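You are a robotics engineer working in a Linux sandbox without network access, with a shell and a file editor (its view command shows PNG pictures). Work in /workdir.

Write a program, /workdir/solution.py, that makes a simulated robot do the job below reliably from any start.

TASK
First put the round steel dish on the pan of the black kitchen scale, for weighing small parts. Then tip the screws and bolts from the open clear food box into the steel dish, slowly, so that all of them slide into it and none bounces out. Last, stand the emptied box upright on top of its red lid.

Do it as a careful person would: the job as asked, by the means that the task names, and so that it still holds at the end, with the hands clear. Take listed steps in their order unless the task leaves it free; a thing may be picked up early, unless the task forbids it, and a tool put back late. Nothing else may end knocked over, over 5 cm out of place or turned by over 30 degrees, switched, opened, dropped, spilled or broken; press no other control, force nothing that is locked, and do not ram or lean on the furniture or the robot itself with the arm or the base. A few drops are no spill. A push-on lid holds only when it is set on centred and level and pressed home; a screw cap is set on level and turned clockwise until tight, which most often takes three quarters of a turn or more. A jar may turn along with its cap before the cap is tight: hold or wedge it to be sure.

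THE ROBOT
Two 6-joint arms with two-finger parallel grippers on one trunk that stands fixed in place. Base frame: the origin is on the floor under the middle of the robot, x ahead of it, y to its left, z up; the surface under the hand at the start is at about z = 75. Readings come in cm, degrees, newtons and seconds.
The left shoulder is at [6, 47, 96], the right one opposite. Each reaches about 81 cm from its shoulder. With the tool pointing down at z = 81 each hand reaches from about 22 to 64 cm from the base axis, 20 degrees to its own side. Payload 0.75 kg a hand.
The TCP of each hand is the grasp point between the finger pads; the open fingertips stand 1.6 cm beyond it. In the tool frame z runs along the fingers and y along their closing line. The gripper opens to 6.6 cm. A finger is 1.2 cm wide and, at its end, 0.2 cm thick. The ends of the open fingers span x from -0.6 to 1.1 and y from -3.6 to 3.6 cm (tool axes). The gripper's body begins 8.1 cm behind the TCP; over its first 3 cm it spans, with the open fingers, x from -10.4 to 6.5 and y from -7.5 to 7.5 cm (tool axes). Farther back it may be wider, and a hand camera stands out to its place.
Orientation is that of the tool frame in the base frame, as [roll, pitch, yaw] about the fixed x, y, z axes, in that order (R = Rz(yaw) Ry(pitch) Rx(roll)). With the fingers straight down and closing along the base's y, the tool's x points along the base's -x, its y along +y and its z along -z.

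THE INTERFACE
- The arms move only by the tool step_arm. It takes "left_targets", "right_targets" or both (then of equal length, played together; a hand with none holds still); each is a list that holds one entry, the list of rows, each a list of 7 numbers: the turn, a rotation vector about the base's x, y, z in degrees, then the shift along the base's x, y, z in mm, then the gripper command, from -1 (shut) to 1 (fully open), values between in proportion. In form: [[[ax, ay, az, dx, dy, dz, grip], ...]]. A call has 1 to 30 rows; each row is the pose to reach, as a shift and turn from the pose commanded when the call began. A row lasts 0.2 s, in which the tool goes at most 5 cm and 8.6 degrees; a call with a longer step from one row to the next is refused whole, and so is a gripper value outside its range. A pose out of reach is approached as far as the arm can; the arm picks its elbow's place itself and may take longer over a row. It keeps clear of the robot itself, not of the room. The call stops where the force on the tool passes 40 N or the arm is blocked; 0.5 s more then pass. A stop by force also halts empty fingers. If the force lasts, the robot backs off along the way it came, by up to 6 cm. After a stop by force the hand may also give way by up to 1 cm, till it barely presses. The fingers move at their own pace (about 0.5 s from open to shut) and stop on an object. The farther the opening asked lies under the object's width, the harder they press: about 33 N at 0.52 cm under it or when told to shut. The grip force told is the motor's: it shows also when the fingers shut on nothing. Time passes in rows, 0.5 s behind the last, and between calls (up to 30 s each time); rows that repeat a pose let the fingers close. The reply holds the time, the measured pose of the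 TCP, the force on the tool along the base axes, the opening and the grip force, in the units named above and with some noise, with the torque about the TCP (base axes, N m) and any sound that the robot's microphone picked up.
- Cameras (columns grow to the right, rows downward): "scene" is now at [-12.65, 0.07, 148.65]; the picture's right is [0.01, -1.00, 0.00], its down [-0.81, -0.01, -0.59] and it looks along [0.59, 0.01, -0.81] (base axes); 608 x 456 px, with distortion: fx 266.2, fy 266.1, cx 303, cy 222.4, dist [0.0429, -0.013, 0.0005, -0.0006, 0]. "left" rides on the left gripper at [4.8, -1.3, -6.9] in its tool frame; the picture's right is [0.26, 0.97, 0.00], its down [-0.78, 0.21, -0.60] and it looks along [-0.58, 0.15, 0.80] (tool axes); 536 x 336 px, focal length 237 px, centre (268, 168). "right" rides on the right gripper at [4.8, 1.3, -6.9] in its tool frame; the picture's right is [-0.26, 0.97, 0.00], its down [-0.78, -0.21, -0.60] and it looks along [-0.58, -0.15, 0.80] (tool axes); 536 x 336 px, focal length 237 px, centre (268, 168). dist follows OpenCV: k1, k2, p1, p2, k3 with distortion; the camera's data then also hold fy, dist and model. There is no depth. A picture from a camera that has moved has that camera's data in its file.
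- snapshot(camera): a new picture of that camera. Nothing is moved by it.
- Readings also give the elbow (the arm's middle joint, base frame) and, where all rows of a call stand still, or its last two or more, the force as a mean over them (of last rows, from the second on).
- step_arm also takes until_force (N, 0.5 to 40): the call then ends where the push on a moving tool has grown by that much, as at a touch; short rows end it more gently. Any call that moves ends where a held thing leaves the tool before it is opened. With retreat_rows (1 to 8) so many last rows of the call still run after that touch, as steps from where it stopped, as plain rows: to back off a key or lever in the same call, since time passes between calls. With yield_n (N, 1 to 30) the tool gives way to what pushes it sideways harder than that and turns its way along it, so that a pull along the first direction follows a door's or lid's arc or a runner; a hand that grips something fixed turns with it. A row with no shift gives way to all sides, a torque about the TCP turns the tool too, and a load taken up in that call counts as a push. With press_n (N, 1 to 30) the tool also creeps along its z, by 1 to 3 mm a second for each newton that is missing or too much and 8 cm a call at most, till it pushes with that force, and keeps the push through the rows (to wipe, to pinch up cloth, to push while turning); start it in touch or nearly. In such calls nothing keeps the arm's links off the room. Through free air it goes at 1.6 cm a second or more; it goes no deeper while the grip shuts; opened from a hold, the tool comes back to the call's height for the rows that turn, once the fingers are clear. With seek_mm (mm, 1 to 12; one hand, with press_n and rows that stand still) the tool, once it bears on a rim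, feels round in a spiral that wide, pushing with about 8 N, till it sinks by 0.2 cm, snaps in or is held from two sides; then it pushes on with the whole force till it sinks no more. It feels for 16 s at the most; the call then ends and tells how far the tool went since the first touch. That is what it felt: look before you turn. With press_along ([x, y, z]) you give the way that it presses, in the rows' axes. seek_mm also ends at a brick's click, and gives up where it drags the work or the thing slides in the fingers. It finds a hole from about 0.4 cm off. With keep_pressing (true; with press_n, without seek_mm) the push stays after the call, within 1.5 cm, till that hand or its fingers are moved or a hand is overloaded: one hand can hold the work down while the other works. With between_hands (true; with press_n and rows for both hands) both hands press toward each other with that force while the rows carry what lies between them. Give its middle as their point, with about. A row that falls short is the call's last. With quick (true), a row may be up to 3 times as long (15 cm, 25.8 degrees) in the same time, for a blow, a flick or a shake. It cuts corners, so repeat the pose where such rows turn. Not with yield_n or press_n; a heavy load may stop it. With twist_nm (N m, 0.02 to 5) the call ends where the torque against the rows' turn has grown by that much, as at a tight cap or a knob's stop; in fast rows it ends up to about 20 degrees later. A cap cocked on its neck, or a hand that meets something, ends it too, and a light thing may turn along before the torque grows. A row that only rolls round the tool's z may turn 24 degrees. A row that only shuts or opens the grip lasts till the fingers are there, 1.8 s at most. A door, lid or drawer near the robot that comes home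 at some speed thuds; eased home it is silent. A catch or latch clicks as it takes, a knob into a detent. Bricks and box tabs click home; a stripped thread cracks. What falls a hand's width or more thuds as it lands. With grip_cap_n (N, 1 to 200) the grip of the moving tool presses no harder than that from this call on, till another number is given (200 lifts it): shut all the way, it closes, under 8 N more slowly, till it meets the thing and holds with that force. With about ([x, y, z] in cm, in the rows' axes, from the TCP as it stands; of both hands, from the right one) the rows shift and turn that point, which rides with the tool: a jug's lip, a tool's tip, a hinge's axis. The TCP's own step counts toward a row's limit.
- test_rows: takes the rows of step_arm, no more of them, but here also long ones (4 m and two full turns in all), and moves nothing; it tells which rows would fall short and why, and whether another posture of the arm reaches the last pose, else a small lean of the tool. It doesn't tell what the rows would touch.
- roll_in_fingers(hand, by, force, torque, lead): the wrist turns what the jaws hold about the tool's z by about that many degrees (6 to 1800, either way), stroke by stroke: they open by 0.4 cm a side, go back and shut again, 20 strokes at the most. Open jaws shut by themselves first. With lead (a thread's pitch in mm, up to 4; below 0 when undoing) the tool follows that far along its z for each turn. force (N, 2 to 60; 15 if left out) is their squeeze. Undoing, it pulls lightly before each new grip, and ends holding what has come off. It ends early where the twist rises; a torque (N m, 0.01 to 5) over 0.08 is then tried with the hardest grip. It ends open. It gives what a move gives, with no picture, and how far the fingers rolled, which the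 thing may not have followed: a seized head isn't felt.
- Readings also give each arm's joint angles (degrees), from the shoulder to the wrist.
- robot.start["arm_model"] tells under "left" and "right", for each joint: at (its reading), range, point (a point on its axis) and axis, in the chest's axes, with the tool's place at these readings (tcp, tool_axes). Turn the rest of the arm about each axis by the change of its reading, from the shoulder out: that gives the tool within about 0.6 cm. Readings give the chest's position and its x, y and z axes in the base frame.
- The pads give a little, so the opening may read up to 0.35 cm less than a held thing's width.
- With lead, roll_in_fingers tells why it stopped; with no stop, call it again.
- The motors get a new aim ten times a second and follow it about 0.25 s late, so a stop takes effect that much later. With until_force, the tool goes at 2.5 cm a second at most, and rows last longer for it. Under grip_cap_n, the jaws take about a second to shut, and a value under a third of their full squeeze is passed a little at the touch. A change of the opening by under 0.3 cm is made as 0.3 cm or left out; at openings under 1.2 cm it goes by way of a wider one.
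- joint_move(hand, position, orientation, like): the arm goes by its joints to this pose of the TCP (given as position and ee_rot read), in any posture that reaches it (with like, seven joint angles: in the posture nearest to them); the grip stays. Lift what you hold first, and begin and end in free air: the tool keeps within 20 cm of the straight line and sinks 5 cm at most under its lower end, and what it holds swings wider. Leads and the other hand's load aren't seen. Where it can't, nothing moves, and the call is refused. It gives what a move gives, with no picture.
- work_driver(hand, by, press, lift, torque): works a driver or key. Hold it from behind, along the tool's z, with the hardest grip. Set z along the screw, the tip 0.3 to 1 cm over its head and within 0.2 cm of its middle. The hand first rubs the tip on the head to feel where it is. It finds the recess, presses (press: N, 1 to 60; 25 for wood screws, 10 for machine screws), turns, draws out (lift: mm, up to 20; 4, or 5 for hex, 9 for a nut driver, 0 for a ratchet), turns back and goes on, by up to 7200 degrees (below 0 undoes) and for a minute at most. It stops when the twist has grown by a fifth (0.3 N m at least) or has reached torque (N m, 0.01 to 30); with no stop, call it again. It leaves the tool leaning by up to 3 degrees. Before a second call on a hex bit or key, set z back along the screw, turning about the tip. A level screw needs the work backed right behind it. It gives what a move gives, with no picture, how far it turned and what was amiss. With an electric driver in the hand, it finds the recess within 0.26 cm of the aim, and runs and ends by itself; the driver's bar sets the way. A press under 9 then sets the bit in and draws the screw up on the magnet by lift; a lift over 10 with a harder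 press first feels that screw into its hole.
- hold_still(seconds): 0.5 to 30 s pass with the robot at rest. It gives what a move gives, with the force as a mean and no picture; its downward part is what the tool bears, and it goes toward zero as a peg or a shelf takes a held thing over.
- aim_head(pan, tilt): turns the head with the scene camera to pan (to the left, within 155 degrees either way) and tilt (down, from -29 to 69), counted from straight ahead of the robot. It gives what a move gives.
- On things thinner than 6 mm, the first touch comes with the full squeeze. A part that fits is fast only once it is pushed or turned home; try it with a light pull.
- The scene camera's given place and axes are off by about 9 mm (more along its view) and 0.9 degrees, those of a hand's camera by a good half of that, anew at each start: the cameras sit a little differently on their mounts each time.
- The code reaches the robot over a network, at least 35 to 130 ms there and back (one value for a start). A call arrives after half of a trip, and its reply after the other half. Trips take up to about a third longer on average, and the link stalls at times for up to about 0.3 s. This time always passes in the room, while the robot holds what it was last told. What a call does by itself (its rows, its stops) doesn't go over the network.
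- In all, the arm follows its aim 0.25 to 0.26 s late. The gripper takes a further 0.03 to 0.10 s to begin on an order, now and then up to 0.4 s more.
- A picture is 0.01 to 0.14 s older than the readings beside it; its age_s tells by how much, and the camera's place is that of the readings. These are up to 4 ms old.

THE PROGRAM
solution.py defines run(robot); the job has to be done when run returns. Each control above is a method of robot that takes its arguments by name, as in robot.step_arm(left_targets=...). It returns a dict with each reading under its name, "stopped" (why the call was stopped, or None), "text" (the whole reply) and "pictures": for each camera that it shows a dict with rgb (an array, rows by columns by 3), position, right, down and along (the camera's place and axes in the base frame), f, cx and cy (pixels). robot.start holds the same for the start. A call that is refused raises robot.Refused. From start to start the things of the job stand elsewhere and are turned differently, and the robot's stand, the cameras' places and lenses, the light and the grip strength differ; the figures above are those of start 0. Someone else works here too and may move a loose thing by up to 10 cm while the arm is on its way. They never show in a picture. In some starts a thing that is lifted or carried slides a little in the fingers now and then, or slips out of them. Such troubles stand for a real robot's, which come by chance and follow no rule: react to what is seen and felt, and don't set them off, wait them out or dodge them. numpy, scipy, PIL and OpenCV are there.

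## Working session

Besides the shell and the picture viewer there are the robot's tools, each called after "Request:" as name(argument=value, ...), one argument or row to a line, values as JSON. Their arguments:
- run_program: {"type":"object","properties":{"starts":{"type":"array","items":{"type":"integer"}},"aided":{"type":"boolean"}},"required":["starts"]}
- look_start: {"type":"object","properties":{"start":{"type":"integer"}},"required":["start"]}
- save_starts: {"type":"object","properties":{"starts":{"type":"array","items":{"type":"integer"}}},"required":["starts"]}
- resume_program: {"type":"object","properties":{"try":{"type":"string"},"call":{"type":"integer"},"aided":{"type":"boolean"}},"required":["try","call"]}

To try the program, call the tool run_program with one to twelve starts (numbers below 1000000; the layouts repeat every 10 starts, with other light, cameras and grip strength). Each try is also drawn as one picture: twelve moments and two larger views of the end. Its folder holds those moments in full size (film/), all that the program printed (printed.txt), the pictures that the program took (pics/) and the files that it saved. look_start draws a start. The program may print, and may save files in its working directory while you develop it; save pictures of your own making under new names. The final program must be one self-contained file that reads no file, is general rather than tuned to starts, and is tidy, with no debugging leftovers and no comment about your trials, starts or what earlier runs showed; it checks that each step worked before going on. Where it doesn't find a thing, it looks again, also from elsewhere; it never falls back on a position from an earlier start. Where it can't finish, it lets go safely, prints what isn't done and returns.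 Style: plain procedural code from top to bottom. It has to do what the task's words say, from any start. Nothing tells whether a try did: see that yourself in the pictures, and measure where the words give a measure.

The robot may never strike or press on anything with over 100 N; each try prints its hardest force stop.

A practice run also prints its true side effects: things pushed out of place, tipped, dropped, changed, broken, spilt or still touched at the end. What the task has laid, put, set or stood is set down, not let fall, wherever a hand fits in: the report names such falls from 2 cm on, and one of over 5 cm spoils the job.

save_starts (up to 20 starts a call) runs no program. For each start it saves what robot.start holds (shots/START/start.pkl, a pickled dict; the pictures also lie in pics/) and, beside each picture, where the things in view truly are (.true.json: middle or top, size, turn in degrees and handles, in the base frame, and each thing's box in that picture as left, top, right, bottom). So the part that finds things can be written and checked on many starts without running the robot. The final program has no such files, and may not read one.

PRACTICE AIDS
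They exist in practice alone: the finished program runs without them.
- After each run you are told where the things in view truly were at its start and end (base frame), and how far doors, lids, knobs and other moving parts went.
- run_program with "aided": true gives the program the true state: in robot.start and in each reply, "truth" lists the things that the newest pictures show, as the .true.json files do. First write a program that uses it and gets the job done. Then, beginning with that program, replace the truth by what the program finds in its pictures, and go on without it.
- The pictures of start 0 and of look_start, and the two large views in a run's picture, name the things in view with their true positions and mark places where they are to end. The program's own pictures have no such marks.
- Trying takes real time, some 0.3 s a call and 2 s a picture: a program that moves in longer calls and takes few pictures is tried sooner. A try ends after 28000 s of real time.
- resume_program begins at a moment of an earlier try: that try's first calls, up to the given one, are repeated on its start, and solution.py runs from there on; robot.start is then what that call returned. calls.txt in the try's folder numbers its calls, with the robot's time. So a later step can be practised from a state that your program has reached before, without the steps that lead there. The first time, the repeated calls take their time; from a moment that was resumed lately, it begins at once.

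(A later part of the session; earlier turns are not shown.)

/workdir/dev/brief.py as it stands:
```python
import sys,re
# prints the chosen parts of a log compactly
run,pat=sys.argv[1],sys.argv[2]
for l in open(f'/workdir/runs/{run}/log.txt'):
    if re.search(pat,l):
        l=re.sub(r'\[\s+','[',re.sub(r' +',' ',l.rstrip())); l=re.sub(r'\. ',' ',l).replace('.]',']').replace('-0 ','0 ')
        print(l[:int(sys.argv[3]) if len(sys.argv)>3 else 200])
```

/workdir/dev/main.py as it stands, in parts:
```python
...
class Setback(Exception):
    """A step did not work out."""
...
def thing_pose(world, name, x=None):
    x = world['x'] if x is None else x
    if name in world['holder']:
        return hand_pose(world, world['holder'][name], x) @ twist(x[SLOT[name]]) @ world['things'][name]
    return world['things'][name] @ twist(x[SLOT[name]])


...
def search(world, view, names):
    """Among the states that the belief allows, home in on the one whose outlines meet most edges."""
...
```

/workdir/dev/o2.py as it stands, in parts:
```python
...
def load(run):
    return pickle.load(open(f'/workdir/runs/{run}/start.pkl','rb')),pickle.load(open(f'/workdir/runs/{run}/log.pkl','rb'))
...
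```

View /workdir/m.png

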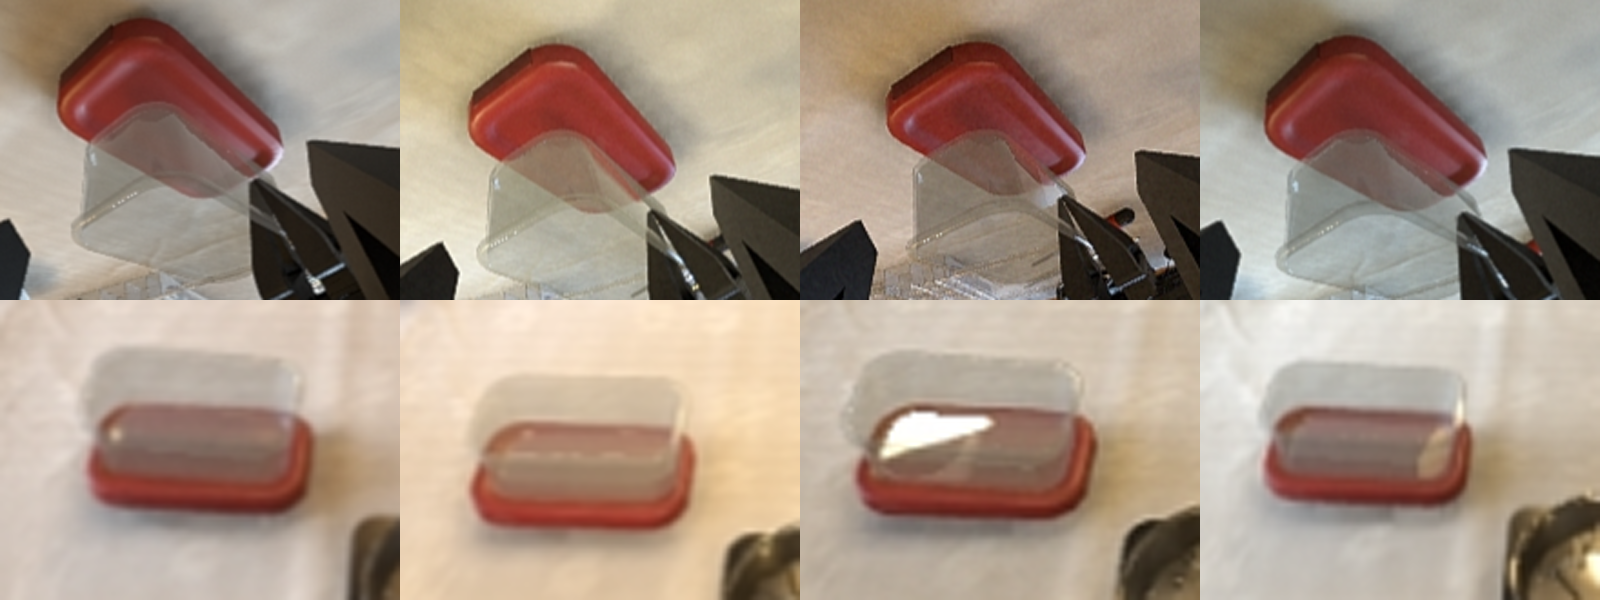

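```bash
cd /workdir && grep -l -r "left the tool" runs --include=*.txt; ls runs/011_start20; for f in $(grep -l -r "left the tool" runs --include=*.txt); do echo == $f; grep -n -B4 -A3 "left the tool" $f | cut -c1-260 | head -24; done
```

```text
runs/007_start12/log.txt
calls.txt
film
film.png
log.pkl
log.txt
pics
printed.txt
solution.py
start.pkl
== runs/007_start12/log.txt
18-grip right t 47.0 pos [ 28.63 -39.18  78.59] lag [-0.06 -0.08  0.76] [ 0.9 -0.2 -0.6] F [-5.1, -0.8, 4.6] open 0.24 28.6 []
19-   TRUE steel parts dish ([26.5, -31.9, 77.5], 109.0, 6, [74.4, 80.7])
20- right t 49.1 pos [ 27.99 -39.28  84.19] lag [-0.7  -0.18  0.06] [ 0.7  1.2 -0.3] F [-0.9, 0.2, -14.2] open 0.24 28.5 []
21-   TRUE steel parts dish ([25.8, -32.4, 82.9], 109.0, 4, [80.2, 85.7])
22:STOP stopped in row 7 (right hand): the held thing left the tool; the commanded pose is now the measured one
23: right t 51.6 pos [ 32.47 -24.93  84.52] lag [0. 0. 0.] [0. 0. 0.] F [-0.7, -1.3, -0.5] open 0.0 22.7 ['stopped in row 7 (right hand): the held thing left the tool; the commanded pose is now the measured one']
24-   TRUE steel parts dish ([28.5, -18.7, 77.1], 111.0, 0, [75.0, 79.2])
25-LOST dish
26- right t 53.0 pos [ 32.25 -25.1   91.58] lag [-0.22 -0.17 -0.94] [-0.5  0.8 -0.1] F [0.2, -0.7, -8.9] open 4.26 0.2 []
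```

```bash
cd /workdir && cat runs/007_start12/printed.txt | head; tail -5 runs/007_start12/calls.txt; sed -n 1,60p runs/007_start12/log.txt | cut -c1-200 | grep -n -i "true\|stop\|lost" | head -30; ls runs/009_start12; for s in 11 12 13 14 15 16; do echo == $s; head -3 runs/009_start$s/printed.txt | cut -c1-200; done
```

```text
166 171.8 s step_arm
167 172.9 s step_arm
168 173.0 s snapshot
169 173.0 s snapshot
170 173.1 s snapshot
17:   TRUE steel parts dish ([28.9, -32.4, 77.1], 88.0, 0, [75.0, 79.2])
19:   TRUE steel parts dish ([26.5, -31.9, 77.5], 109.0, 6, [74.4, 80.7])
21:   TRUE steel parts dish ([25.8, -32.4, 82.9], 109.0, 4, [80.2, 85.7])
22:STOP stopped in row 7 (right hand): the held thing left the tool; the commanded pose is now the measured one
23: right t 51.6 pos [ 32.47 -24.93  84.52] lag [0. 0. 0.] [0. 0. 0.] F [-0.7, -1.3, -0.5] open 0.0 22.7 ['stopped in row 7 (right hand): the held thing left the tool; the commanded pose is now the measu
24:   TRUE steel parts dish ([28.5, -18.7, 77.1], 111.0, 0, [75.0, 79.2])
25:LOST dish
30:   TRUE steel parts dish ([28.5, -18.7, 77.1], 111.0, 0, [75.0, 79.2])
32:   TRUE steel parts dish ([26.2, -18.0, 77.4], 129.0, 4, [74.8, 80.1])
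34:   TRUE steel parts dish ([26.0, -18.7, 82.5], 129.0, 2, [80.0, 85.0])
36:   TRUE steel parts dish ([36.8, 4.0, 81.8], 128.0, 5, [79.0, 84.7])
38:   TRUE steel parts dish ([36.9, 4.4, 80.5], 128.0, 5, [77.6, 83.4])
39:STOP stopped in row 13 (right hand): the force on the tool changed by as much as was asked; the commanded pose now lies on the row's line, as far along as the tool got
40: right t 71.0 pos [39.   -2.61 80.53] lag [0. 0. 0.] [0. 0. 0.] F [5.0, 5.5, -1.9] open 0.36 28.6 ["stopped in row 13 (right hand): the force on the tool changed by as much as was asked; the commanded
41:   TRUE steel parts dish ([36.9, 4.5, 79.1], 130.0, 3, [76.6, 81.7])
43:   TRUE steel parts dish ([37.0, 4.6, 78.9], 129.0, 0, [76.8, 81.0])
45:   TRUE steel parts dish ([37.0, 4.6, 78.9], 129.0, 0, [76.8, 81.0])
51:   TRUE food box ([33.0, 23.0, 78.0], 0.0, 0, [75.0, 81.1])
53:   TRUE food box ([32.9, 23.4, 78.0], 0.0, 0, [75.0, 81.1])
56:   TRUE food box ([32.4, 24.2, 81.7], 1.0, 2, [78.4, 85.0])
calls.txt
film
film.png
moves.pkl
pics
printed.txt
solution.py
start.pkl
== 11
== 12
== 13
== 14
== 15
== 16
```

```bash
cd /workdir && cat > dev/faults.py <<'E'
import os,re,traceback,json
import numpy as np
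def stack(): return [f.name for f in traceback.extract_stack() if f.filename.endswith('main.py')]
def drop_when(M,name,cond,times=1):
    """split each carry into short bits; let the thing fall once cond(world, stack) holds"""
    on=M.nudge; S={'left':times}
    def nudge(w,h,way,count,*a,**o):
        if not(S['left'] and w['holder'].get(name)==h and np.any(way) and not o and 'make_safe' not in stack()): return on(w,h,way,count,*a,**o)
        n=max(1,int(np.linalg.norm(way[:3])/2.5))
        for i in range(n):
            r=on(w,h,way/n,max(2,count//n),*a,**o)
            if r: return r
            if cond(w,stack()):
                S['left']-=1
                print('FAULT drop',name,M.thing_pose(w,name)[:3,3].round(1))
                z=[0]*6
                w['robot'].step_arm(**{h+'_targets':[[z+[-.5]]*4]})
                w['reading']=w['robot'].step_arm(**{h+'_targets':[[z+[-1]]*4]})
                return 'the held thing left the tool (injected)'
    M.nudge=nudge
def pos(M,w,n): return M.thing_pose(w,n)[:3,3]
def tilt(M,w,n): return np.degrees(np.arccos(min(1,M.thing_pose(w,n)[2,2])))
def dish_at(d):
    return lambda M: drop_when(M,'dish',lambda w,s:'set_on_seat' in s and abs(pos(M,w,'dish')[1]-pos(M,w,'scale')[1])<d)
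def box_lift(M): drop_when(M,'box',lambda w,s:'pick_up' in s and pos(M,w,'box')[2]>78.5)
def box_high(M): drop_when(M,'box',lambda w,s:'pour' in s and pos(M,w,'box')[2]>81.5)
def box_tilt(t): return lambda M: drop_when(M,'box',lambda w,s:'pour' in s and tilt(M,w,'box')>t)
def box_back(t): return lambda M: drop_when(M,'box',lambda w,s:'is_empty' in s and tilt(M,w,'box')<t)
def box_to_lid(d): return lambda M: drop_when(M,'box',lambda w,s:'set_on_seat' in s and abs(pos(M,w,'box')[0]-pos(M,w,'lid')[0])<d)
def abort_at(t):
    def tw(M):
        oc=M.carry; S=[1]
        def carry(w,n,*a,**k):
            oc(w,n,*a,**k)
            if S and 'pour' in stack() and tilt(M,w,'box')>t: S.pop(); raise M.Setback('injected')
        M.carry=carry
    return tw
def short_pour(t):
    def tw(M):
        op,opp=M.pour,M.pouring_pose; S=[1]
        def pour(w):
            if S: S.pop(); M.pouring_pose=lambda w,a,h:opp(w,min(a,t),h)
            op(w); M.pouring_pose=opp
        M.pour=pour
    return tw
def blind(M):
    ol=M.locate; S={('survey','dish'),('survey','box'),('survey','scale'),('survey','lid'),('close_in','dish'),('close_in','box'),('set_on_seat','lid')}
    def locate(w,v,n,*a,**k):
        key=(stack()[-1],n)
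        if key in S: S.discard(key); print('FAULT blind',key); return False
        return ol(w,v,n,*a,**k)
    M.locate=locate
def pick():
    plan=json.load(open('/workdir/dev/plan.json'))
    m=re.search(r'start(\d+)',os.getcwd())
    if m: what=plan.get(m.group(1))
    else: what=None; print('cwd',os.getcwd())
    print('scenario',what)
    return eval(what) if what else None
E
cat > dev/plan.json <<'E'
{"30":"dish_at(18)","31":"dish_at(11)","32":"box_lift","33":"box_tilt(10)","34":"box_to_lid(12)","35":"abort_at(72)","36":"short_pour(60)","37":"blind"}
E
cat > solution.py <<'E'
import sys; sys.path.insert(0,'/workdir/dev')
import importlib, wrap, faults
def run(robot): wrap.run(robot, importlib.reload(faults).pick())
E
```

```text
(no output)
```

Request:
run_program(
  starts=[30],
  aided=true,
)

```text
start 30: the program ran to its end; ended at 327 s after 216 calls; force stops 0; side effects: none; picture: runs/012_start30/film.png
truly, at the start (base frame, cm): steel parts dish middle [36.4, -27.5, 77.1], turned -144.0 degrees; kitchen scale pan top [41.8, -1.0, 76.8], turned -90.0 degrees; food box middle [38.0, 18.0, 78.0], turned 0.0 degrees; steel bolt middle [38.3, 19.2, 75.6], turned -90.0 degrees; brass bolt middle [35.2, 19.2, 75.6], turned -90.0 degrees; nylon wing screw middle [41.0, 18.0, 75.7], turned -90.0 degrees; nylon wing screw middle [32.6, 17.1, 75.7], turned -90.0 degrees; lid middle [57.0, 19.9, 76.3], turned -90.0 degrees; kitchen scale tare button middle [31.4, -6.5, 76.9], slid to -0.0 (shut 0.0, open 0.2); kitchen scale middle [40.0, -1.0, 75.9], turned -90.0 degrees; pliers middle [55.8, -21.7, 75.8], turned -118.0 degrees
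truly, at the end (base frame, cm): steel parts dish middle [41.1, -1.2, 78.9], turned -139.0 degrees; kitchen scale pan top [41.8, -1.0, 76.8], turned -90.0 degrees; food box middle [57.1, 20.4, 80.2], turned -90.0 degrees; steel bolt middle [41.2, 3.3, 78.5], turned 29.0 degrees; brass bolt middle [45.6, 0.8, 78.5], turned 102.0 degrees; nylon wing screw middle [41.0, 0.4, 78.5], turned -66.0 degrees; nylon wing screw middle [41.3, -5.4, 78.5], turned -87.0 degrees; lid middle [57.0, 19.9, 76.3], turned -90.0 degrees; foam repair panel middle [55.0, -43.5, 75.8], turned -76.0 degrees; kitchen scale tare button middle [31.4, -6.5, 76.9], slid to -0.0 (shut 0.0, open 0.2)
truly, parts that move: kitchen scale tare button slides from 0 (shut) to 2 (open) mm: -0 at the start, -0 to -0 on the way, -0 at the end; servo tester knob turns from -120 (shut) to 120 (open) degrees: -120 at the start, -120 to -120 on the way, -120 at the end; servo tester power button slides from 0 (shut) to 2 (open) mm: -0 at the start, -0 to -0 on the way, -0 at the end; servo arm turns from -60 (shut) to 60 (open) degrees: -60 at the start, -60 to -60 on the way, -60 at the end; compartment box lid turns from 0 (shut) to 181 (open) degrees: 181 at the start, 181 to 181 on the way, 181 at the end
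scenario dish_at(18)
FAULT drop dish [ 39.1 -17.1  79.2]
Setback: the held thing left the tool (injected)
Done.
```

Request:
run_program(
  starts=[31,32,33,34,35,36,37],
  aided=true,
)

```text
start 31: the program ran to its end; ended at 341 s after 208 calls; force stops 0; side effects: none; picture: runs/013_start31/film.png
truly, at the start (base frame, cm): steel parts dish middle [33.8, -27.7, 77.1], turned 20.0 degrees; kitchen scale pan top [41.8, -1.0, 76.8], turned -90.0 degrees; food box middle [38.0, 18.0, 78.0], turned 0.0 degrees; steel bolt middle [38.3, 19.2, 75.6], turned -90.0 degrees; nylon wing screw middle [41.0, 18.0, 75.7], turned -90.0 degrees; nylon wing screw middle [32.6, 17.1, 75.7], turned -90.0 degrees; lid middle [57.0, 19.9, 76.3], turned -90.0 degrees; pliers middle [55.8, -21.7, 75.8], turned -118.0 degrees; kitchen scale tare button middle [31.4, -6.5, 76.9], slid to -0.0 (shut 0.0, open 0.2); kitchen scale middle [40.0, -1.0, 75.9], turned -90.0 degrees; foam repair panel middle [55.0, -43.5, 75.8], turned -76.0 degrees; servo tester knob middle [73.1, -19.1, 78.6], turned to -120.0 degrees (shut -120.0, open 120.0); cell checker middle [72.5, -30.5, 76.8], turned -103.0 degrees; servo tester power button middle [72.2, -14.1, 77.8], slid to -0.0 (shut 0.0, open 0.2)
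truly, at the end (base frame, cm): steel parts dish middle [40.6, -0.8, 78.9], turned 25.0 degrees; kitchen scale pan top [41.8, -1.0, 76.8], turned -90.0 degrees; food box middle [57.3, 19.7, 80.0], turned -90.0 degrees; steel bolt middle [44.7, 1.4, 78.5], turned -17.0 degrees; brass bolt middle [43.3, 2.7, 78.4], turned -16.0 degrees; nylon wing screw middle [41.3, 3.2, 78.5], turned -2.0 degrees; nylon wing screw middle [41.8, 3.8, 78.7], turned -103.0 degrees; lid middle [57.0, 20.0, 76.3], turned -90.0 degrees; foam repair panel middle [55.0, -43.5, 75.8], turned -76.0 degrees; kitchen scale tare button middle [31.4, -6.5, 76.9], slid to -0.0 (shut 0.0, open 0.2)
truly, parts that move: kitchen scale tare button slides from 0 (shut) to 2 (open) mm: -0 at the start, -0 to -0 on the way, -0 at the end; servo tester knob turns from -120 (shut) to 120 (open) degrees: -120 at the start, -120 to -120 on the way, -120 at the end; servo tester power button slides from 0 (shut) to 2 (open) mm: -0 at the start, -0 to -0 on the way, -0 at the end; servo arm turns from -60 (shut) to 60 (open) degrees: -60 at the start, -60 to -60 on the way, -60 at the end; compartment box lid turns from 0 (shut) to 181 (open) degrees: 181 at the start, 181 to 181 on the way, 181 at the end
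scenario dish_at(11)
FAULT drop dish [ 38.7 -11.8  79.2]
Setback: the held thing left the tool (injected)
Done.

start 32: the program ran to its end; ended at 323 s after 201 calls; force stops 0; side effects: none; picture: runs/013_start32/film.png
truly, at the start (base frame, cm): steel parts dish middle [35.2, -29.0, 77.1], turned 86.0 degrees; kitchen scale pan top [36.8, 4.0, 76.8], turned -90.0 degrees; food box middle [33.0, 23.0, 78.0], turned 0.0 degrees; steel bolt middle [33.3, 24.2, 75.6], turned -90.0 degrees; brass bolt middle [30.2, 24.2, 75.6], turned -90.0 degrees; nylon wing screw middle [36.0, 23.0, 75.7], turned -90.0 degrees; nylon wing screw middle [27.6, 22.1, 75.7], turned -90.0 degrees; lid middle [52.0, 24.9, 76.3], turned -90.0 degrees; kitchen scale middle [35.0, 4.0, 75.9], turned -90.0 degrees; kitchen scale tare button middle [26.4, -1.5, 76.9], slid to -0.0 (shut 0.0, open 0.2); pliers middle [50.8, -16.7, 75.8], turned -118.0 degrees; foam repair panel middle [50.0, -38.5, 75.8], turned -76.0 degrees; servo tester knob middle [68.0, -14.2, 78.6], turned to -120.0 degrees (shut -120.0, open 120.0)
truly, at the end (base frame, cm): steel parts dish middle [36.9, 4.3, 78.9], turned 78.0 degrees; kitchen scale pan top [36.8, 4.0, 76.8], turned -90.0 degrees; food box middle [52.3, 24.6, 80.0], turned -90.0 degrees; steel bolt middle [37.5, 7.5, 78.6], turned -1.0 degrees; brass bolt middle [38.0, 8.9, 78.4], turned 105.0 degrees; nylon wing screw middle [39.0, 6.7, 78.5], turned 49.0 degrees; nylon wing screw middle [35.2, 8.7, 78.5], turned -78.0 degrees; lid middle [52.0, 24.9, 76.3], turned -90.0 degrees; foam repair panel middle [50.0, -38.5, 75.8], turned -76.0 degrees
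truly, parts that move: kitchen scale tare button slides from 0 (shut) to 2 (open) mm: -0 at the start, -0 to -0 on the way, -0 at the end; servo tester knob turns from -120 (shut) to 120 (open) degrees: -120 at the start, -120 to -120 on the way, -120 at the end; servo tester power button slides from 0 (shut) to 2 (open) mm: -0 at the start, -0 to -0 on the way, -0 at the end; servo arm turns from -60 (shut) to 60 (open) degrees: -60 at the start, -60 to -60 on the way, -60 at the end; charger mode button slides from 0 (shut) to 2 (open) mm: -0 at the start, -0 to -0 on the way, -0 at the end; charger start button slides from 0 (shut) to 2 (open) mm: -0 at the start, -0 to -0 on the way, -0 at the end; compartment box lid turns from 0 (shut) to 181 (open) degrees: 181 at the start, 181 to 181 on the way, 181 at the end
scenario box_lift
FAULT drop box [32.9 22.9 79.3]
Setback: the held thing left the tool (injected)
Done.

start 33: the program ran to its end; ended at 538 s after 346 calls; force stops 0; side effects: food box was dropped, not set down; picture: runs/013_start33/film.png
truly, at the start (base frame, cm): steel parts dish middle [25.6, -19.9, 77.1], turned -93.0 degrees; kitchen scale pan top [36.8, 9.0, 76.8], turned -90.0 degrees; food box middle [33.0, 28.0, 78.0], turned 0.0 degrees; steel bolt middle [33.3, 29.2, 75.6], turned -90.0 degrees; brass bolt middle [30.2, 29.2, 75.6], turned -90.0 degrees; nylon wing screw middle [36.0, 28.0, 75.7], turned -90.0 degrees; nylon wing screw middle [27.6, 27.1, 75.7], turned -90.0 degrees; lid middle [52.0, 29.9, 76.3], turned -90.0 degrees; kitchen scale tare button middle [26.4, 3.5, 76.9], slid to -0.0 (shut 0.0, open 0.2); kitchen scale middle [35.0, 9.0, 75.9], turned -90.0 degrees; pliers middle [50.8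, -11.7, 75.8], turned -118.0 degrees
truly, at the end (base frame, cm): steel parts dish middle [36.6, 8.6, 78.9], turned -98.0 degrees; kitchen scale pan top [36.8, 9.0, 76.8], turned -90.0 degrees; food box middle [28.4, 19.8, 79.1], turned 0.0 degrees; lid middle [52.0, 29.9, 76.3], turned -90.0 degrees; foam repair panel middle [50.0, -33.5, 75.8], turned -76.0 degrees; cleaning rag middle [51.7, -56.8, 75.3], its own corners [[43.9, -44.7, 75.3], [39.6, -63.9, 75.3], [58.9, -68.3, 75.4], [63.3, -49.1, 75.3]], 100% lying open; kitchen scale middle [35.0, 9.0, 75.9], turned -90.0 degrees
truly, parts that move: kitchen scale tare button slides from 0 (shut) to 2 (open) mm: -0 at the start, -0 to -0 on the way, -0 at the end; servo tester knob turns from -120 (shut) to 120 (open) degrees: -120 at the start, -120 to -120 on the way, -120 at the end; servo tester power button slides from 0 (shut) to 2 (open) mm: -0 at the start, -0 to -0 on the way, -0 at the end; servo arm turns from -60 (shut) to 60 (open) degrees: -60 at the start, -60 to -60 on the way, -60 at the end; compartment box lid turns from 0 (shut) to 181 (open) degrees: 181 at the start, 181 to 181 on the way, 181 at the end; right box catch turns from 0 (shut) to 80 (open) degrees: 80 at the start, 80 to 80 on the way, 80 at the end; rudder turns from 0 (shut) to 25 (open) degrees: 0 at the start, 0 to 0 on the way, 0 at the end; elevator turns from 0 (shut) to 25 (open) degrees: -0 at the start, -0 to -0 on the way, -0 at the end
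scenario box_tilt(10)
FAULT drop box [28.5 18.  85.6]
Setback: the held thing left the tool (injected)
Setback: the box does not stay in one place
Setback: the fingers missed the wall of the box
Setback: the box does not stay in one place
Setback: the fingers missed the wall of the box
Setback: the fingers missed the wall of the box
Not done: the box was not seen empty; the box is not on its lid

start 34: the program ran to its end; ended at 348 s after 222 calls; force stops 0; side effects: none; picture: runs/013_start34/film.png
truly, at the start (base frame, cm): steel parts dish middle [37.8, -21.3, 77.1], turned -121.0 degrees; kitchen scale pan top [41.8, -1.0, 76.8], turned -90.0 degrees; food box middle [38.0, 18.0, 78.0], turned 0.0 degrees; steel bolt middle [38.3, 19.2, 75.6], turned -90.0 degrees; brass bolt middle [35.2, 19.2, 75.6], turned -90.0 degrees; nylon wing screw middle [41.0, 18.0, 75.7], turned -90.0 degrees; nylon wing screw middle [32.6, 17.1, 75.7], turned -90.0 degrees; lid middle [57.0, 19.9, 76.3], turned -90.0 degrees; kitchen scale tare button middle [31.4, -6.5, 76.9], slid to -0.0 (shut 0.0, open 0.2); kitchen scale middle [40.0, -1.0, 75.9], turned -90.0 degrees
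truly, at the end (base frame, cm): steel parts dish middle [41.2, -1.2, 78.9], turned -120.0 degrees; kitchen scale pan top [41.8, -1.0, 76.8], turned -90.0 degrees; food box middle [57.0, 19.7, 80.1], turned -91.0 degrees; lid middle [57.0, 19.9, 76.3], turned -90.0 degrees; foam repair panel middle [55.0, -43.5, 75.8], turned -76.0 degrees; kitchen scale tare button middle [31.4, -6.5, 76.9], slid to -0.0 (shut 0.0, open 0.2)
truly, parts that move: kitchen scale tare button slides from 0 (shut) to 2 (open) mm: -0 at the start, -0 to -0 on the way, -0 at the end; servo tester knob turns from -120 (shut) to 120 (open) degrees: -120 at the start, -120 to -120 on the way, -120 at the end; servo tester power button slides from 0 (shut) to 2 (open) mm: -0 at the start, -0 to -0 on the way, -0 at the end; servo arm turns from -60 (shut) to 60 (open) degrees: -60 at the start, -60 to -60 on the way, -60 at the end; compartment box lid turns from 0 (shut) to 181 (open) degrees: 181 at the start, 181 to 181 on the way, 181 at the end
scenario box_to_lid(12)
FAULT drop box [47.8 20.2 79.8]
Setback: the held thing left the tool (injected)
Done.

start 35: the program ran to its end; ended at 378 s after 238 calls; force stops 0; side effects: none; picture: runs/013_start35/film.png
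truly, at the start (base frame, cm): steel parts dish middle [32.2, -20.5, 77.1], turned -62.0 degrees; kitchen scale pan top [36.8, 4.0, 76.8], turned -90.0 degrees; food box middle [33.0, 23.0, 78.0], turned 0.0 degrees; steel bolt middle [33.3, 24.2, 75.6], turned -90.0 degrees; brass bolt middle [30.2, 24.2, 75.6], turned -90.0 degrees; nylon wing screw middle [36.0, 23.0, 75.7], turned -90.0 degrees; nylon wing screw middle [27.6, 22.1, 75.7], turned -90.0 degrees; lid middle [52.0, 24.9, 76.3], turned -90.0 degrees; kitchen scale middle [35.0, 4.0, 75.9], turned -90.0 degrees; kitchen scale tare button middle [26.4, -1.5, 76.9], slid to -0.0 (shut 0.0, open 0.2); pliers middle [50.8, -16.7, 75.8], turned -118.0 degrees; foam repair panel middle [50.0, -38.5, 75.8], turned -76.0 degrees; servo tester knob middle [68.1, -14.1, 78.6], turned to -120.0 degrees (shut -120.0, open 120.0)
truly, at the end (base frame, cm): steel parts dish middle [36.9, 4.1, 78.9], turned -65.0 degrees; kitchen scale pan top [36.8, 4.0, 76.8], turned -90.0 degrees; food box middle [52.2, 24.7, 80.0], turned -90.0 degrees; steel bolt middle [37.1, 7.6, 78.5], turned 93.0 degrees; brass bolt middle [38.6, 8.7, 78.5], turned -70.0 degrees; nylon wing screw middle [36.4, 8.9, 78.5], turned 153.0 degrees; nylon wing screw middle [40.5, 6.3, 78.5], turned 76.0 degrees; lid middle [52.0, 24.9, 76.3], turned -90.0 degrees; foam repair panel middle [50.0, -38.5, 75.8], turned -76.0 degrees
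truly, parts that move: kitchen scale tare button slides from 0 (shut) to 2 (open) mm: -0 at the start, -0 to -0 on the way, -0 at the end; servo tester knob turns from -120 (shut) to 120 (open) degrees: -120 at the start, -120 to -120 on the way, -120 at the end; servo tester power button slides from 0 (shut) to 2 (open) mm: -0 at the start, -0 to -0 on the way, -0 at the end; servo arm turns from -60 (shut) to 60 (open) degrees: -60 at the start, -60 to -60 on the way, -60 at the end; compartment box lid turns from 0 (shut) to 181 (open) degrees: 181 at the start, 181 to 181 on the way, 181 at the end
scenario abort_at(72)
Setback: injected
Done.

start 36: the program ran to its end; ended at 344 s after 219 calls; force stops 0; side effects: none; picture: runs/013_start36/film.png
truly, at the start (base frame, cm): steel parts dish middle [33.6, -28.5, 77.1], turned 33.0 degrees; kitchen scale pan top [41.8, -1.0, 76.8], turned -90.0 degrees; food box middle [38.0, 18.0, 78.0], turned 0.0 degrees; steel bolt middle [38.3, 19.2, 75.6], turned -90.0 degrees; brass bolt middle [35.2, 19.2, 75.6], turned -90.0 degrees; nylon wing screw middle [41.0, 18.0, 75.7], turned -90.0 degrees; nylon wing screw middle [32.6, 17.1, 75.7], turned -90.0 degrees; lid middle [57.0, 19.9, 76.3], turned -90.0 degrees; kitchen scale tare button middle [31.4, -6.5, 76.9], slid to -0.0 (shut 0.0, open 0.2); kitchen scale middle [40.0, -1.0, 75.9], turned -90.0 degrees; pliers middle [55.8, -21.7, 75.8], turned -118.0 degrees
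truly, at the end (base frame, cm): steel parts dish middle [41.7, -0.9, 78.9], turned 38.0 degrees; kitchen scale pan top [41.8, -1.0, 76.8], turned -90.0 degrees; food box middle [57.0, 19.7, 80.0], turned -90.0 degrees; steel bolt middle [43.9, 3.5, 78.5], turned -102.0 degrees; brass bolt middle [44.6, 1.8, 78.5], turned 145.0 degrees; nylon wing screw middle [42.8, 2.3, 78.7], turned -142.0 degrees; nylon wing screw middle [42.2, 1.5, 78.5], turned -69.0 degrees; lid middle [57.0, 19.9, 76.3], turned -90.0 degrees; foam repair panel middle [55.0, -43.5, 75.8], turned -76.0 degrees; kitchen scale tare button middle [31.4, -6.5, 76.9], slid to -0.0 (shut 0.0, open 0.2)
truly, parts that move: kitchen scale tare button slides from 0 (shut) to 2 (open) mm: -0 at the start, -0 to -0 on the way, -0 at the end; servo tester knob turns from -120 (shut) to 120 (open) degrees: -120 at the start, -120 to -120 on the way, -120 at the end; servo tester power button slides from 0 (shut) to 2 (open) mm: -0 at the start, -0 to -0 on the way, -0 at the end; servo arm turns from -60 (shut) to 60 (open) degrees: -60 at the start, -60 to -60 on the way, -60 at the end; compartment box lid turns from 0 (shut) to 181 (open) degrees: 181 at the start, 181 to 181 on the way, 181 at the end
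scenario short_pour(60)
Done.

start 37: the program ran to its end; ended at 489 s after 312 calls; force stops 0; side effects: none; picture: runs/013_start37/film.png
truly, at the start (base frame, cm): steel parts dish middle [38.0, -27.2, 77.1], turned -119.0 degrees; kitchen scale pan top [41.8, -1.0, 76.8], turned -90.0 degrees; food box middle [38.0, 18.0, 78.0], turned 0.0 degrees; steel bolt middle [38.3, 19.2, 75.6], turned -90.0 degrees; brass bolt middle [35.2, 19.2, 75.6], turned -90.0 degrees; nylon wing screw middle [41.0, 18.0, 75.7], turned -90.0 degrees; nylon wing screw middle [32.6, 17.1, 75.7], turned -90.0 degrees; lid middle [57.0, 19.9, 76.3], turned -90.0 degrees; kitchen scale tare button middle [31.4, -6.5, 76.9], slid to -0.0 (shut 0.0, open 0.2); kitchen scale middle [40.0, -1.0, 75.9], turned -90.0 degrees; pliers middle [55.8, -21.7, 75.8], turned -118.0 degrees
truly, at the end (base frame, cm): steel parts dish middle [41.4, -0.6, 78.9], turned -106.0 degrees; kitchen scale pan top [41.8, -1.0, 76.8], turned -90.0 degrees; food box middle [57.0, 19.6, 80.1], turned -91.0 degrees; steel bolt middle [41.8, 4.2, 79.0], turned -75.0 degrees; lid middle [57.0, 19.9, 76.3], turned -90.0 degrees; foam repair panel middle [55.0, -43.5, 75.8], turned -76.0 degrees; kitchen scale tare button middle [31.4, -6.5, 76.9], slid to -0.0 (shut 0.0, open 0.2)
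truly, parts that move: kitchen scale tare button slides from 0 (shut) to 2 (open) mm: -0 at the start, -0 to -0 on the way, -0 at the end; servo tester knob turns from -120 (shut) to 120 (open) degrees: -120 at the start, -120 to -120 on the way, -120 at the end; servo tester power button slides from 0 (shut) to 2 (open) mm: -0 at the start, -0 to -0 on the way, -0 at the end; servo arm turns from -60 (shut) to 60 (open) degrees: -60 at the start, -60 to -60 on the way, -60 at the end; compartment box lid turns from 0 (shut) to 181 (open) degrees: 181 at the start, 181 to 181 on the way, 181 at the end
scenario blind
FAULT blind ('survey', 'scale')
FAULT blind ('survey', 'lid')
FAULT blind ('survey', 'dish')
FAULT blind ('survey', 'box')
FAULT blind ('close_in', 'dish')
Setback: the scale is not where it was
FAULT blind ('close_in', 'box')
FAULT blind ('set_on_seat', 'lid')
Setback: the lid is not where it was
Done.
```

```bash
cd /workdir && for s in 34 37; do echo == $s; grep 'screws' runs/013_start$s/log.txt | tail -8 | cut -c1-160; done; echo; python dev/brief.py 013_start37 'LOOK|locate|observe' 170 | sed -n 1,75p
```

```text
== 34
        screws [[41.5, 3.1, 78.5], [43.1, 1.8, 78.7], [40.0, 3.0, 78.5], [44.0, 1.0, 78.5]]
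        screws [[41.5, 3.1, 78.5], [43.1, 1.8, 78.7], [40.0, 3.0, 78.5], [44.0, 1.0, 78.5]]
        screws [[41.5, 3.1, 78.5], [43.1, 1.8, 78.7], [40.0, 3.0, 78.5], [44.0, 1.0, 78.5]]
        screws [[41.5, 3.1, 78.5], [43.1, 1.8, 78.7], [40.0, 3.0, 78.5], [44.0, 1.0, 78.5]]
        screws [[41.5, 3.1, 78.5], [43.1, 1.8, 78.7], [40.0, 3.0, 78.5], [44.0, 1.0, 78.5]]
        screws [[41.5, 3.1, 78.5], [43.1, 1.8, 78.7], [40.0, 3.0, 78.5], [44.0, 1.0, 78.5]]
        screws [[41.5, 3.1, 78.5], [43.1, 1.8, 78.7], [40.0, 3.0, 78.5], [44.0, 1.0, 78.5]]
     screws seen False
== 37
        screws [[41.8, 4.2, 79.0], [44.6, 2.5, 78.5], [42.5, 3.5, 78.7], [42.4, 4.6, 78.5]]
        screws [[41.8, 4.2, 79.0], [44.6, 2.5, 78.5], [42.5, 3.5, 78.7], [42.4, 4.6, 78.5]]
        screws [[41.8, 4.2, 79.0], [44.6, 2.5, 78.5], [42.5, 3.5, 78.7], [42.4, 4.6, 78.5]]
        screws [[41.8, 4.2, 79.0], [44.6, 2.5, 78.5], [42.5, 3.5, 78.7], [42.4, 4.6, 78.5]]
        screws [[41.8, 4.2, 79.0], [44.6, 2.5, 78.5], [42.5, 3.5, 78.7], [42.4, 4.6, 78.5]]
        screws [[41.8, 4.2, 79.0], [44.6, 2.5, 78.5], [42.5, 3.5, 78.7], [42.4, 4.6, 78.5]]
        screws [[41.8, 4.2, 79.0], [44.6, 2.5, 78.5], [42.5, 3.5, 78.7], [42.4, 4.6, 78.5]]
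     screws seen False

#0 call 7 t11.8 LOOK scene survey
#1 call 10 t15.6 LOOK right survey/seek/look_at
 locate True s20 s43 s18 | scale [44.4 3.5 75.9] h-89 t0 ERR [4.4 4.5 0 ] true t0 low 75.0
#2 call 15 t23.9 LOOK left survey/seek/look_at
 locate True l57 l54 l56 | lid [57.2 19.2 76.3] h-90 t1 ERR [0.2 -0.7 0 ] true t3 low 75.0
#3 call 20 t31.7 LOOK right survey/seek/look_at
 locate True d47 d25 d26 | dish [38 -26.1 77.1] h0 t0 ERR [0 1.1 0 ] true t0 low 75.0
#4 call 25 t38.6 LOOK left survey/seek/look_at
 locate True b41 b30 b39 | box [38.8 18.7 78.1] h-1 t0 ERR [0.8 0.7 0.1] true t0 low 75.0
#5 call 32 t51.7 LOOK left calibrate/look_at
 observe ['lid', 'box'] s17 l56 d0 b31 | scale [42.5 2.4 75.9] h-90 t0 ERR [2.5 3.4 0 ] true t0 low 75.0 | lid [57.6 20.7 76.3] h-91 t4 ERR [0.6 0.8 0 ] true t3 low 75.0 
#6 call 37 t59.7 LOOK left calibrate/look_at
 observe ['scale', 'lid', 'dish', 'box'] s28 l61 d42 b29 | scale [42.5 2.4 75.9] h-90 t0 ERR [2.5 3.4 0 ] true t0 low 75.0 | lid [57.1 20.5 76.3] h-90 t4 ERR [0.1 0.6 0 ]
#7 call 43 t69.4 LOOK left calibrate/look_at
 observe ['scale', 'lid', 'dish', 'box'] s31 l62 d50 b32 | scale [42.4 2.4 75.9] h-90 t0 ERR [2.4 3.4 0 ] true t0 low 75.0 | lid [56.9 20.5 76.3] h-90 t4 ERR [-0.1 0.6 0 
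#8 call 48 t77.1 LOOK left calibrate/look_at
 observe ['lid', 'box'] s22 l68 d0 b38 | scale [42.4 2.4 75.9] h-90 t0 ERR [2.4 3.4 0 ] true t0 low 75.0 | lid [57 20.5 76.2] h-90 t4 ERR [0 0.6 -0.1] true t3 low 75.0 | 
#9 call 56 t90.9 LOOK right calibrate/look_at
 observe ['scale', 'lid', 'box'] s28 l58 d0 b38 | scale [41.7 1.7 75.9] h-91 t0 ERR [1.7 2.7 0 ] true t0 low 75.0 | lid [56.6 19.6 76.3] h-91 t3 ERR [-0.4 -0.3 0 ] true t
#10 call 61 t98.7 LOOK right calibrate/look_at
 observe ['scale', 'lid', 'dish', 'box'] s28 l39 d40 b27 | scale [42 1.8 75.9] h-91 t0 ERR [2 2.8 0 ] true t0 low 75.0 | lid [56.7 19.9 76.3] h-91 t3 ERR [-0.3 0 0 ] true
#11 call 65 t104.0 LOOK right calibrate/look_at
 observe ['dish', 'box'] s21 l0 d46 b23 | scale [42 1.8 75.9] h-91 t0 ERR [2 2.8 0 ] true t0 low 75.0 | lid [56.7 19.9 76.3] h-91 t3 ERR [-0.3 0 0 ] true t3 low 75.0 | di
#12 call 72 t114.5 LOOK right pick_up/close_in
#13 call 77 t121.2 LOOK right pick_up/close_in/seek/look_at
 locate True d49 d50 d49 d24 d22 | dish [37.1 -26.8 77.1] h0 t0 ERR [-0.9 0.4 0 ] true t0 low 75.0
#14 call 82 t128.3 LOOK right pick_up/close_in
 locate True d46 d50 | dish [37.1 -27 77.1] h0 t0 ERR [-0.9 0.2 0 ] true t0 low 75.0
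#15 call 85 t131.5 LOOK right pick_up/close_in
 locate True d39 d47 | dish [37.2 -27 77.1] h0 t0 ERR [-0.8 0.2 0 ] true t0 low 75.0
#16 call 90 t138.8 LOOK scene
 observe ['dish'] d39 | dish [37.7 -27.2 81.6] h-4 t3 ERR [0.2 -0.7 0.5] true t3 low 78.5
#17 call 96 t147.3 LOOK scene set_on_seat
 observe ['dish'] d53 | dish [42.3 0 81.6] h-6 t1 ERR [0.9 -0.4 0 ] true t1 low 79.2
 locate False s23 s25 | scale [41.9 1.6 75.9] h-91 t0 ERR [1.9 2.6 0 ] true t0 low 75.0
#18 call 115 t179.0 LOOK scene survey
 locate True s30 s26 s53 s52 s27 | scale [42.1 -1.4 75.9] h0 t0
 locate True l67 l67 l67 l67 l67 | lid [56.8 19.7 76.3] h-91 t3 ERR [-0.2 -0.2 0 ] true t3 low 75.0
 locate True d47 d47 d47 d17 d23 | dish [36.2 -27.3 77.1] h1 t0 ERR [-0.3 -0.7 0 ] true t0 low 75.0
 locate True b31 b33 b33 b33 b17 | box [37.7 18 78 ] h0 t0 ERR [-0.3 0 0 ] true t0 low 75.0
#19 call 119 t187.6 LOOK right pick_up/close_in
 locate True d52 d52 | dish [35.8 -26.7 77.1] h1 t0 ERR [-0.7 -0.1 0 ] true t0 low 75.0
#20 call 122 t191.0 LOOK right pick_up/close_in
 locate True d46 d44 | dish [35.9 -26.7 77.1] h1 t0 ERR [-0.6 -0.1 0 ] true t0 low 75.0
#21 call 128 t199.3 LOOK scene
 observe ['dish'] d41 | dish [35.9 -26.7 81.5] h2 t3 ERR [-0.3 -0.4 -0.3] true t3 low 79.3
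#22 call 134 t207.9 LOOK scene set_on_seat
 observe ['dish'] d59 | dish [41.9 -0.9 80.9] h1 t2 ERR [0.5 -0.3 -0.9] true t1 low 79.6
 locate True s50 s50 | scale [40.1 -1 75.9] h-1 t0 ERR [0.1 0 0 ] true t0 low 75.0
#23 call 148 t231.1 LOOK scene survey
 locate True s58 s59 s59 s58 s25 | scale [40.1 -1 75.9] h-1 t0
 locate True l67 l67 l67 l67 l67 | lid [56.8 19.8 76.3] h-91 t3 ERR [-0.2 -0.1 0 ] true t3 low 75.0
 locate True d52 d51 d53 d18 d21 | dish [41.1 -0.7 78.9] h2 t0 ERR [-0.3 -0.1 0 ] true t0 low 76.8
 locate True b31 b33 b33 b33 b18 | box [37.8 18 78 ] h0 t0 ERR [-0.2 0 0 ] true t0 low 75.0
#24 call 153 t240.8 LOOK left pick_up/close_in
#25 call 160 t250.7 LOOK left pick_up/close_in/seek/look_at
 locate True b40 b40 b39 b28 b40 | box [37.8 18 78 ] h0 t0 ERR [-0.2 0 0 ] true t0 low 75.0
#26 call 165 t261.0 LOOK left pick_up/close_in
 locate True b28 b26 | box [37.7 18 78 ] h0 t0 ERR [-0.3 0 0 ] true t0 low 75.0
#27 call 168 t264.5 LOOK left pick_up/close_in
 locate True b34 b33 | box [37.7 18 78 ] h0 t0 ERR [-0.3 0 0 ] true t0 low 75.0
#28 call 181 t284.0 LOOK right pour
 observe ['box'] b41 | box [37.3 18.6 82.5] h0 t2 ERR [-0.7 -0.1 -0.1] true t1 low 79.4
#29 call 189 t299.0 LOOK right pour
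 observe ['dish'] d51 | dish [41 -0.8 78.9] h2 t0 ERR [-0.4 -0.2 0 ] true t0 low 76.8
 observe ['box'] b30 | box [36.8 -3.3 90.7] h-4 t61 ERR [-0.6 -0.1 0.1] true t59 low 81.3
#30 call 194 t305.2 LOOK right pour
 observe ['box'] b23 | box [36.6 -3.5 87.4] h-6 t62 ERR [-0.5 0 0.2] true t59 low 78.1
#31 call 198 t310.6 LOOK right pour
 observe ['box'] b26 | box [37.1 -2.4 87.2] h-12 t70 ERR [-0.3 0.1 0.1] true t67 low 77.7
#32 call 202 t315.9 LOOK right pour
 observe ['box'] b26 | box [38 -1.3 87.5] h-20 t80 ERR [-0.1 0.1 -0.1] true t77 low 78.3
#33 call 206 t321.5 LOOK right pour
 observe ['box'] b30 | box [38.3 -0.2 88 ] h-29 t90 ERR [-0.1 0.2 -0.1] true t87 low 79.1
#34 call 210 t327.3 LOOK right pour
```

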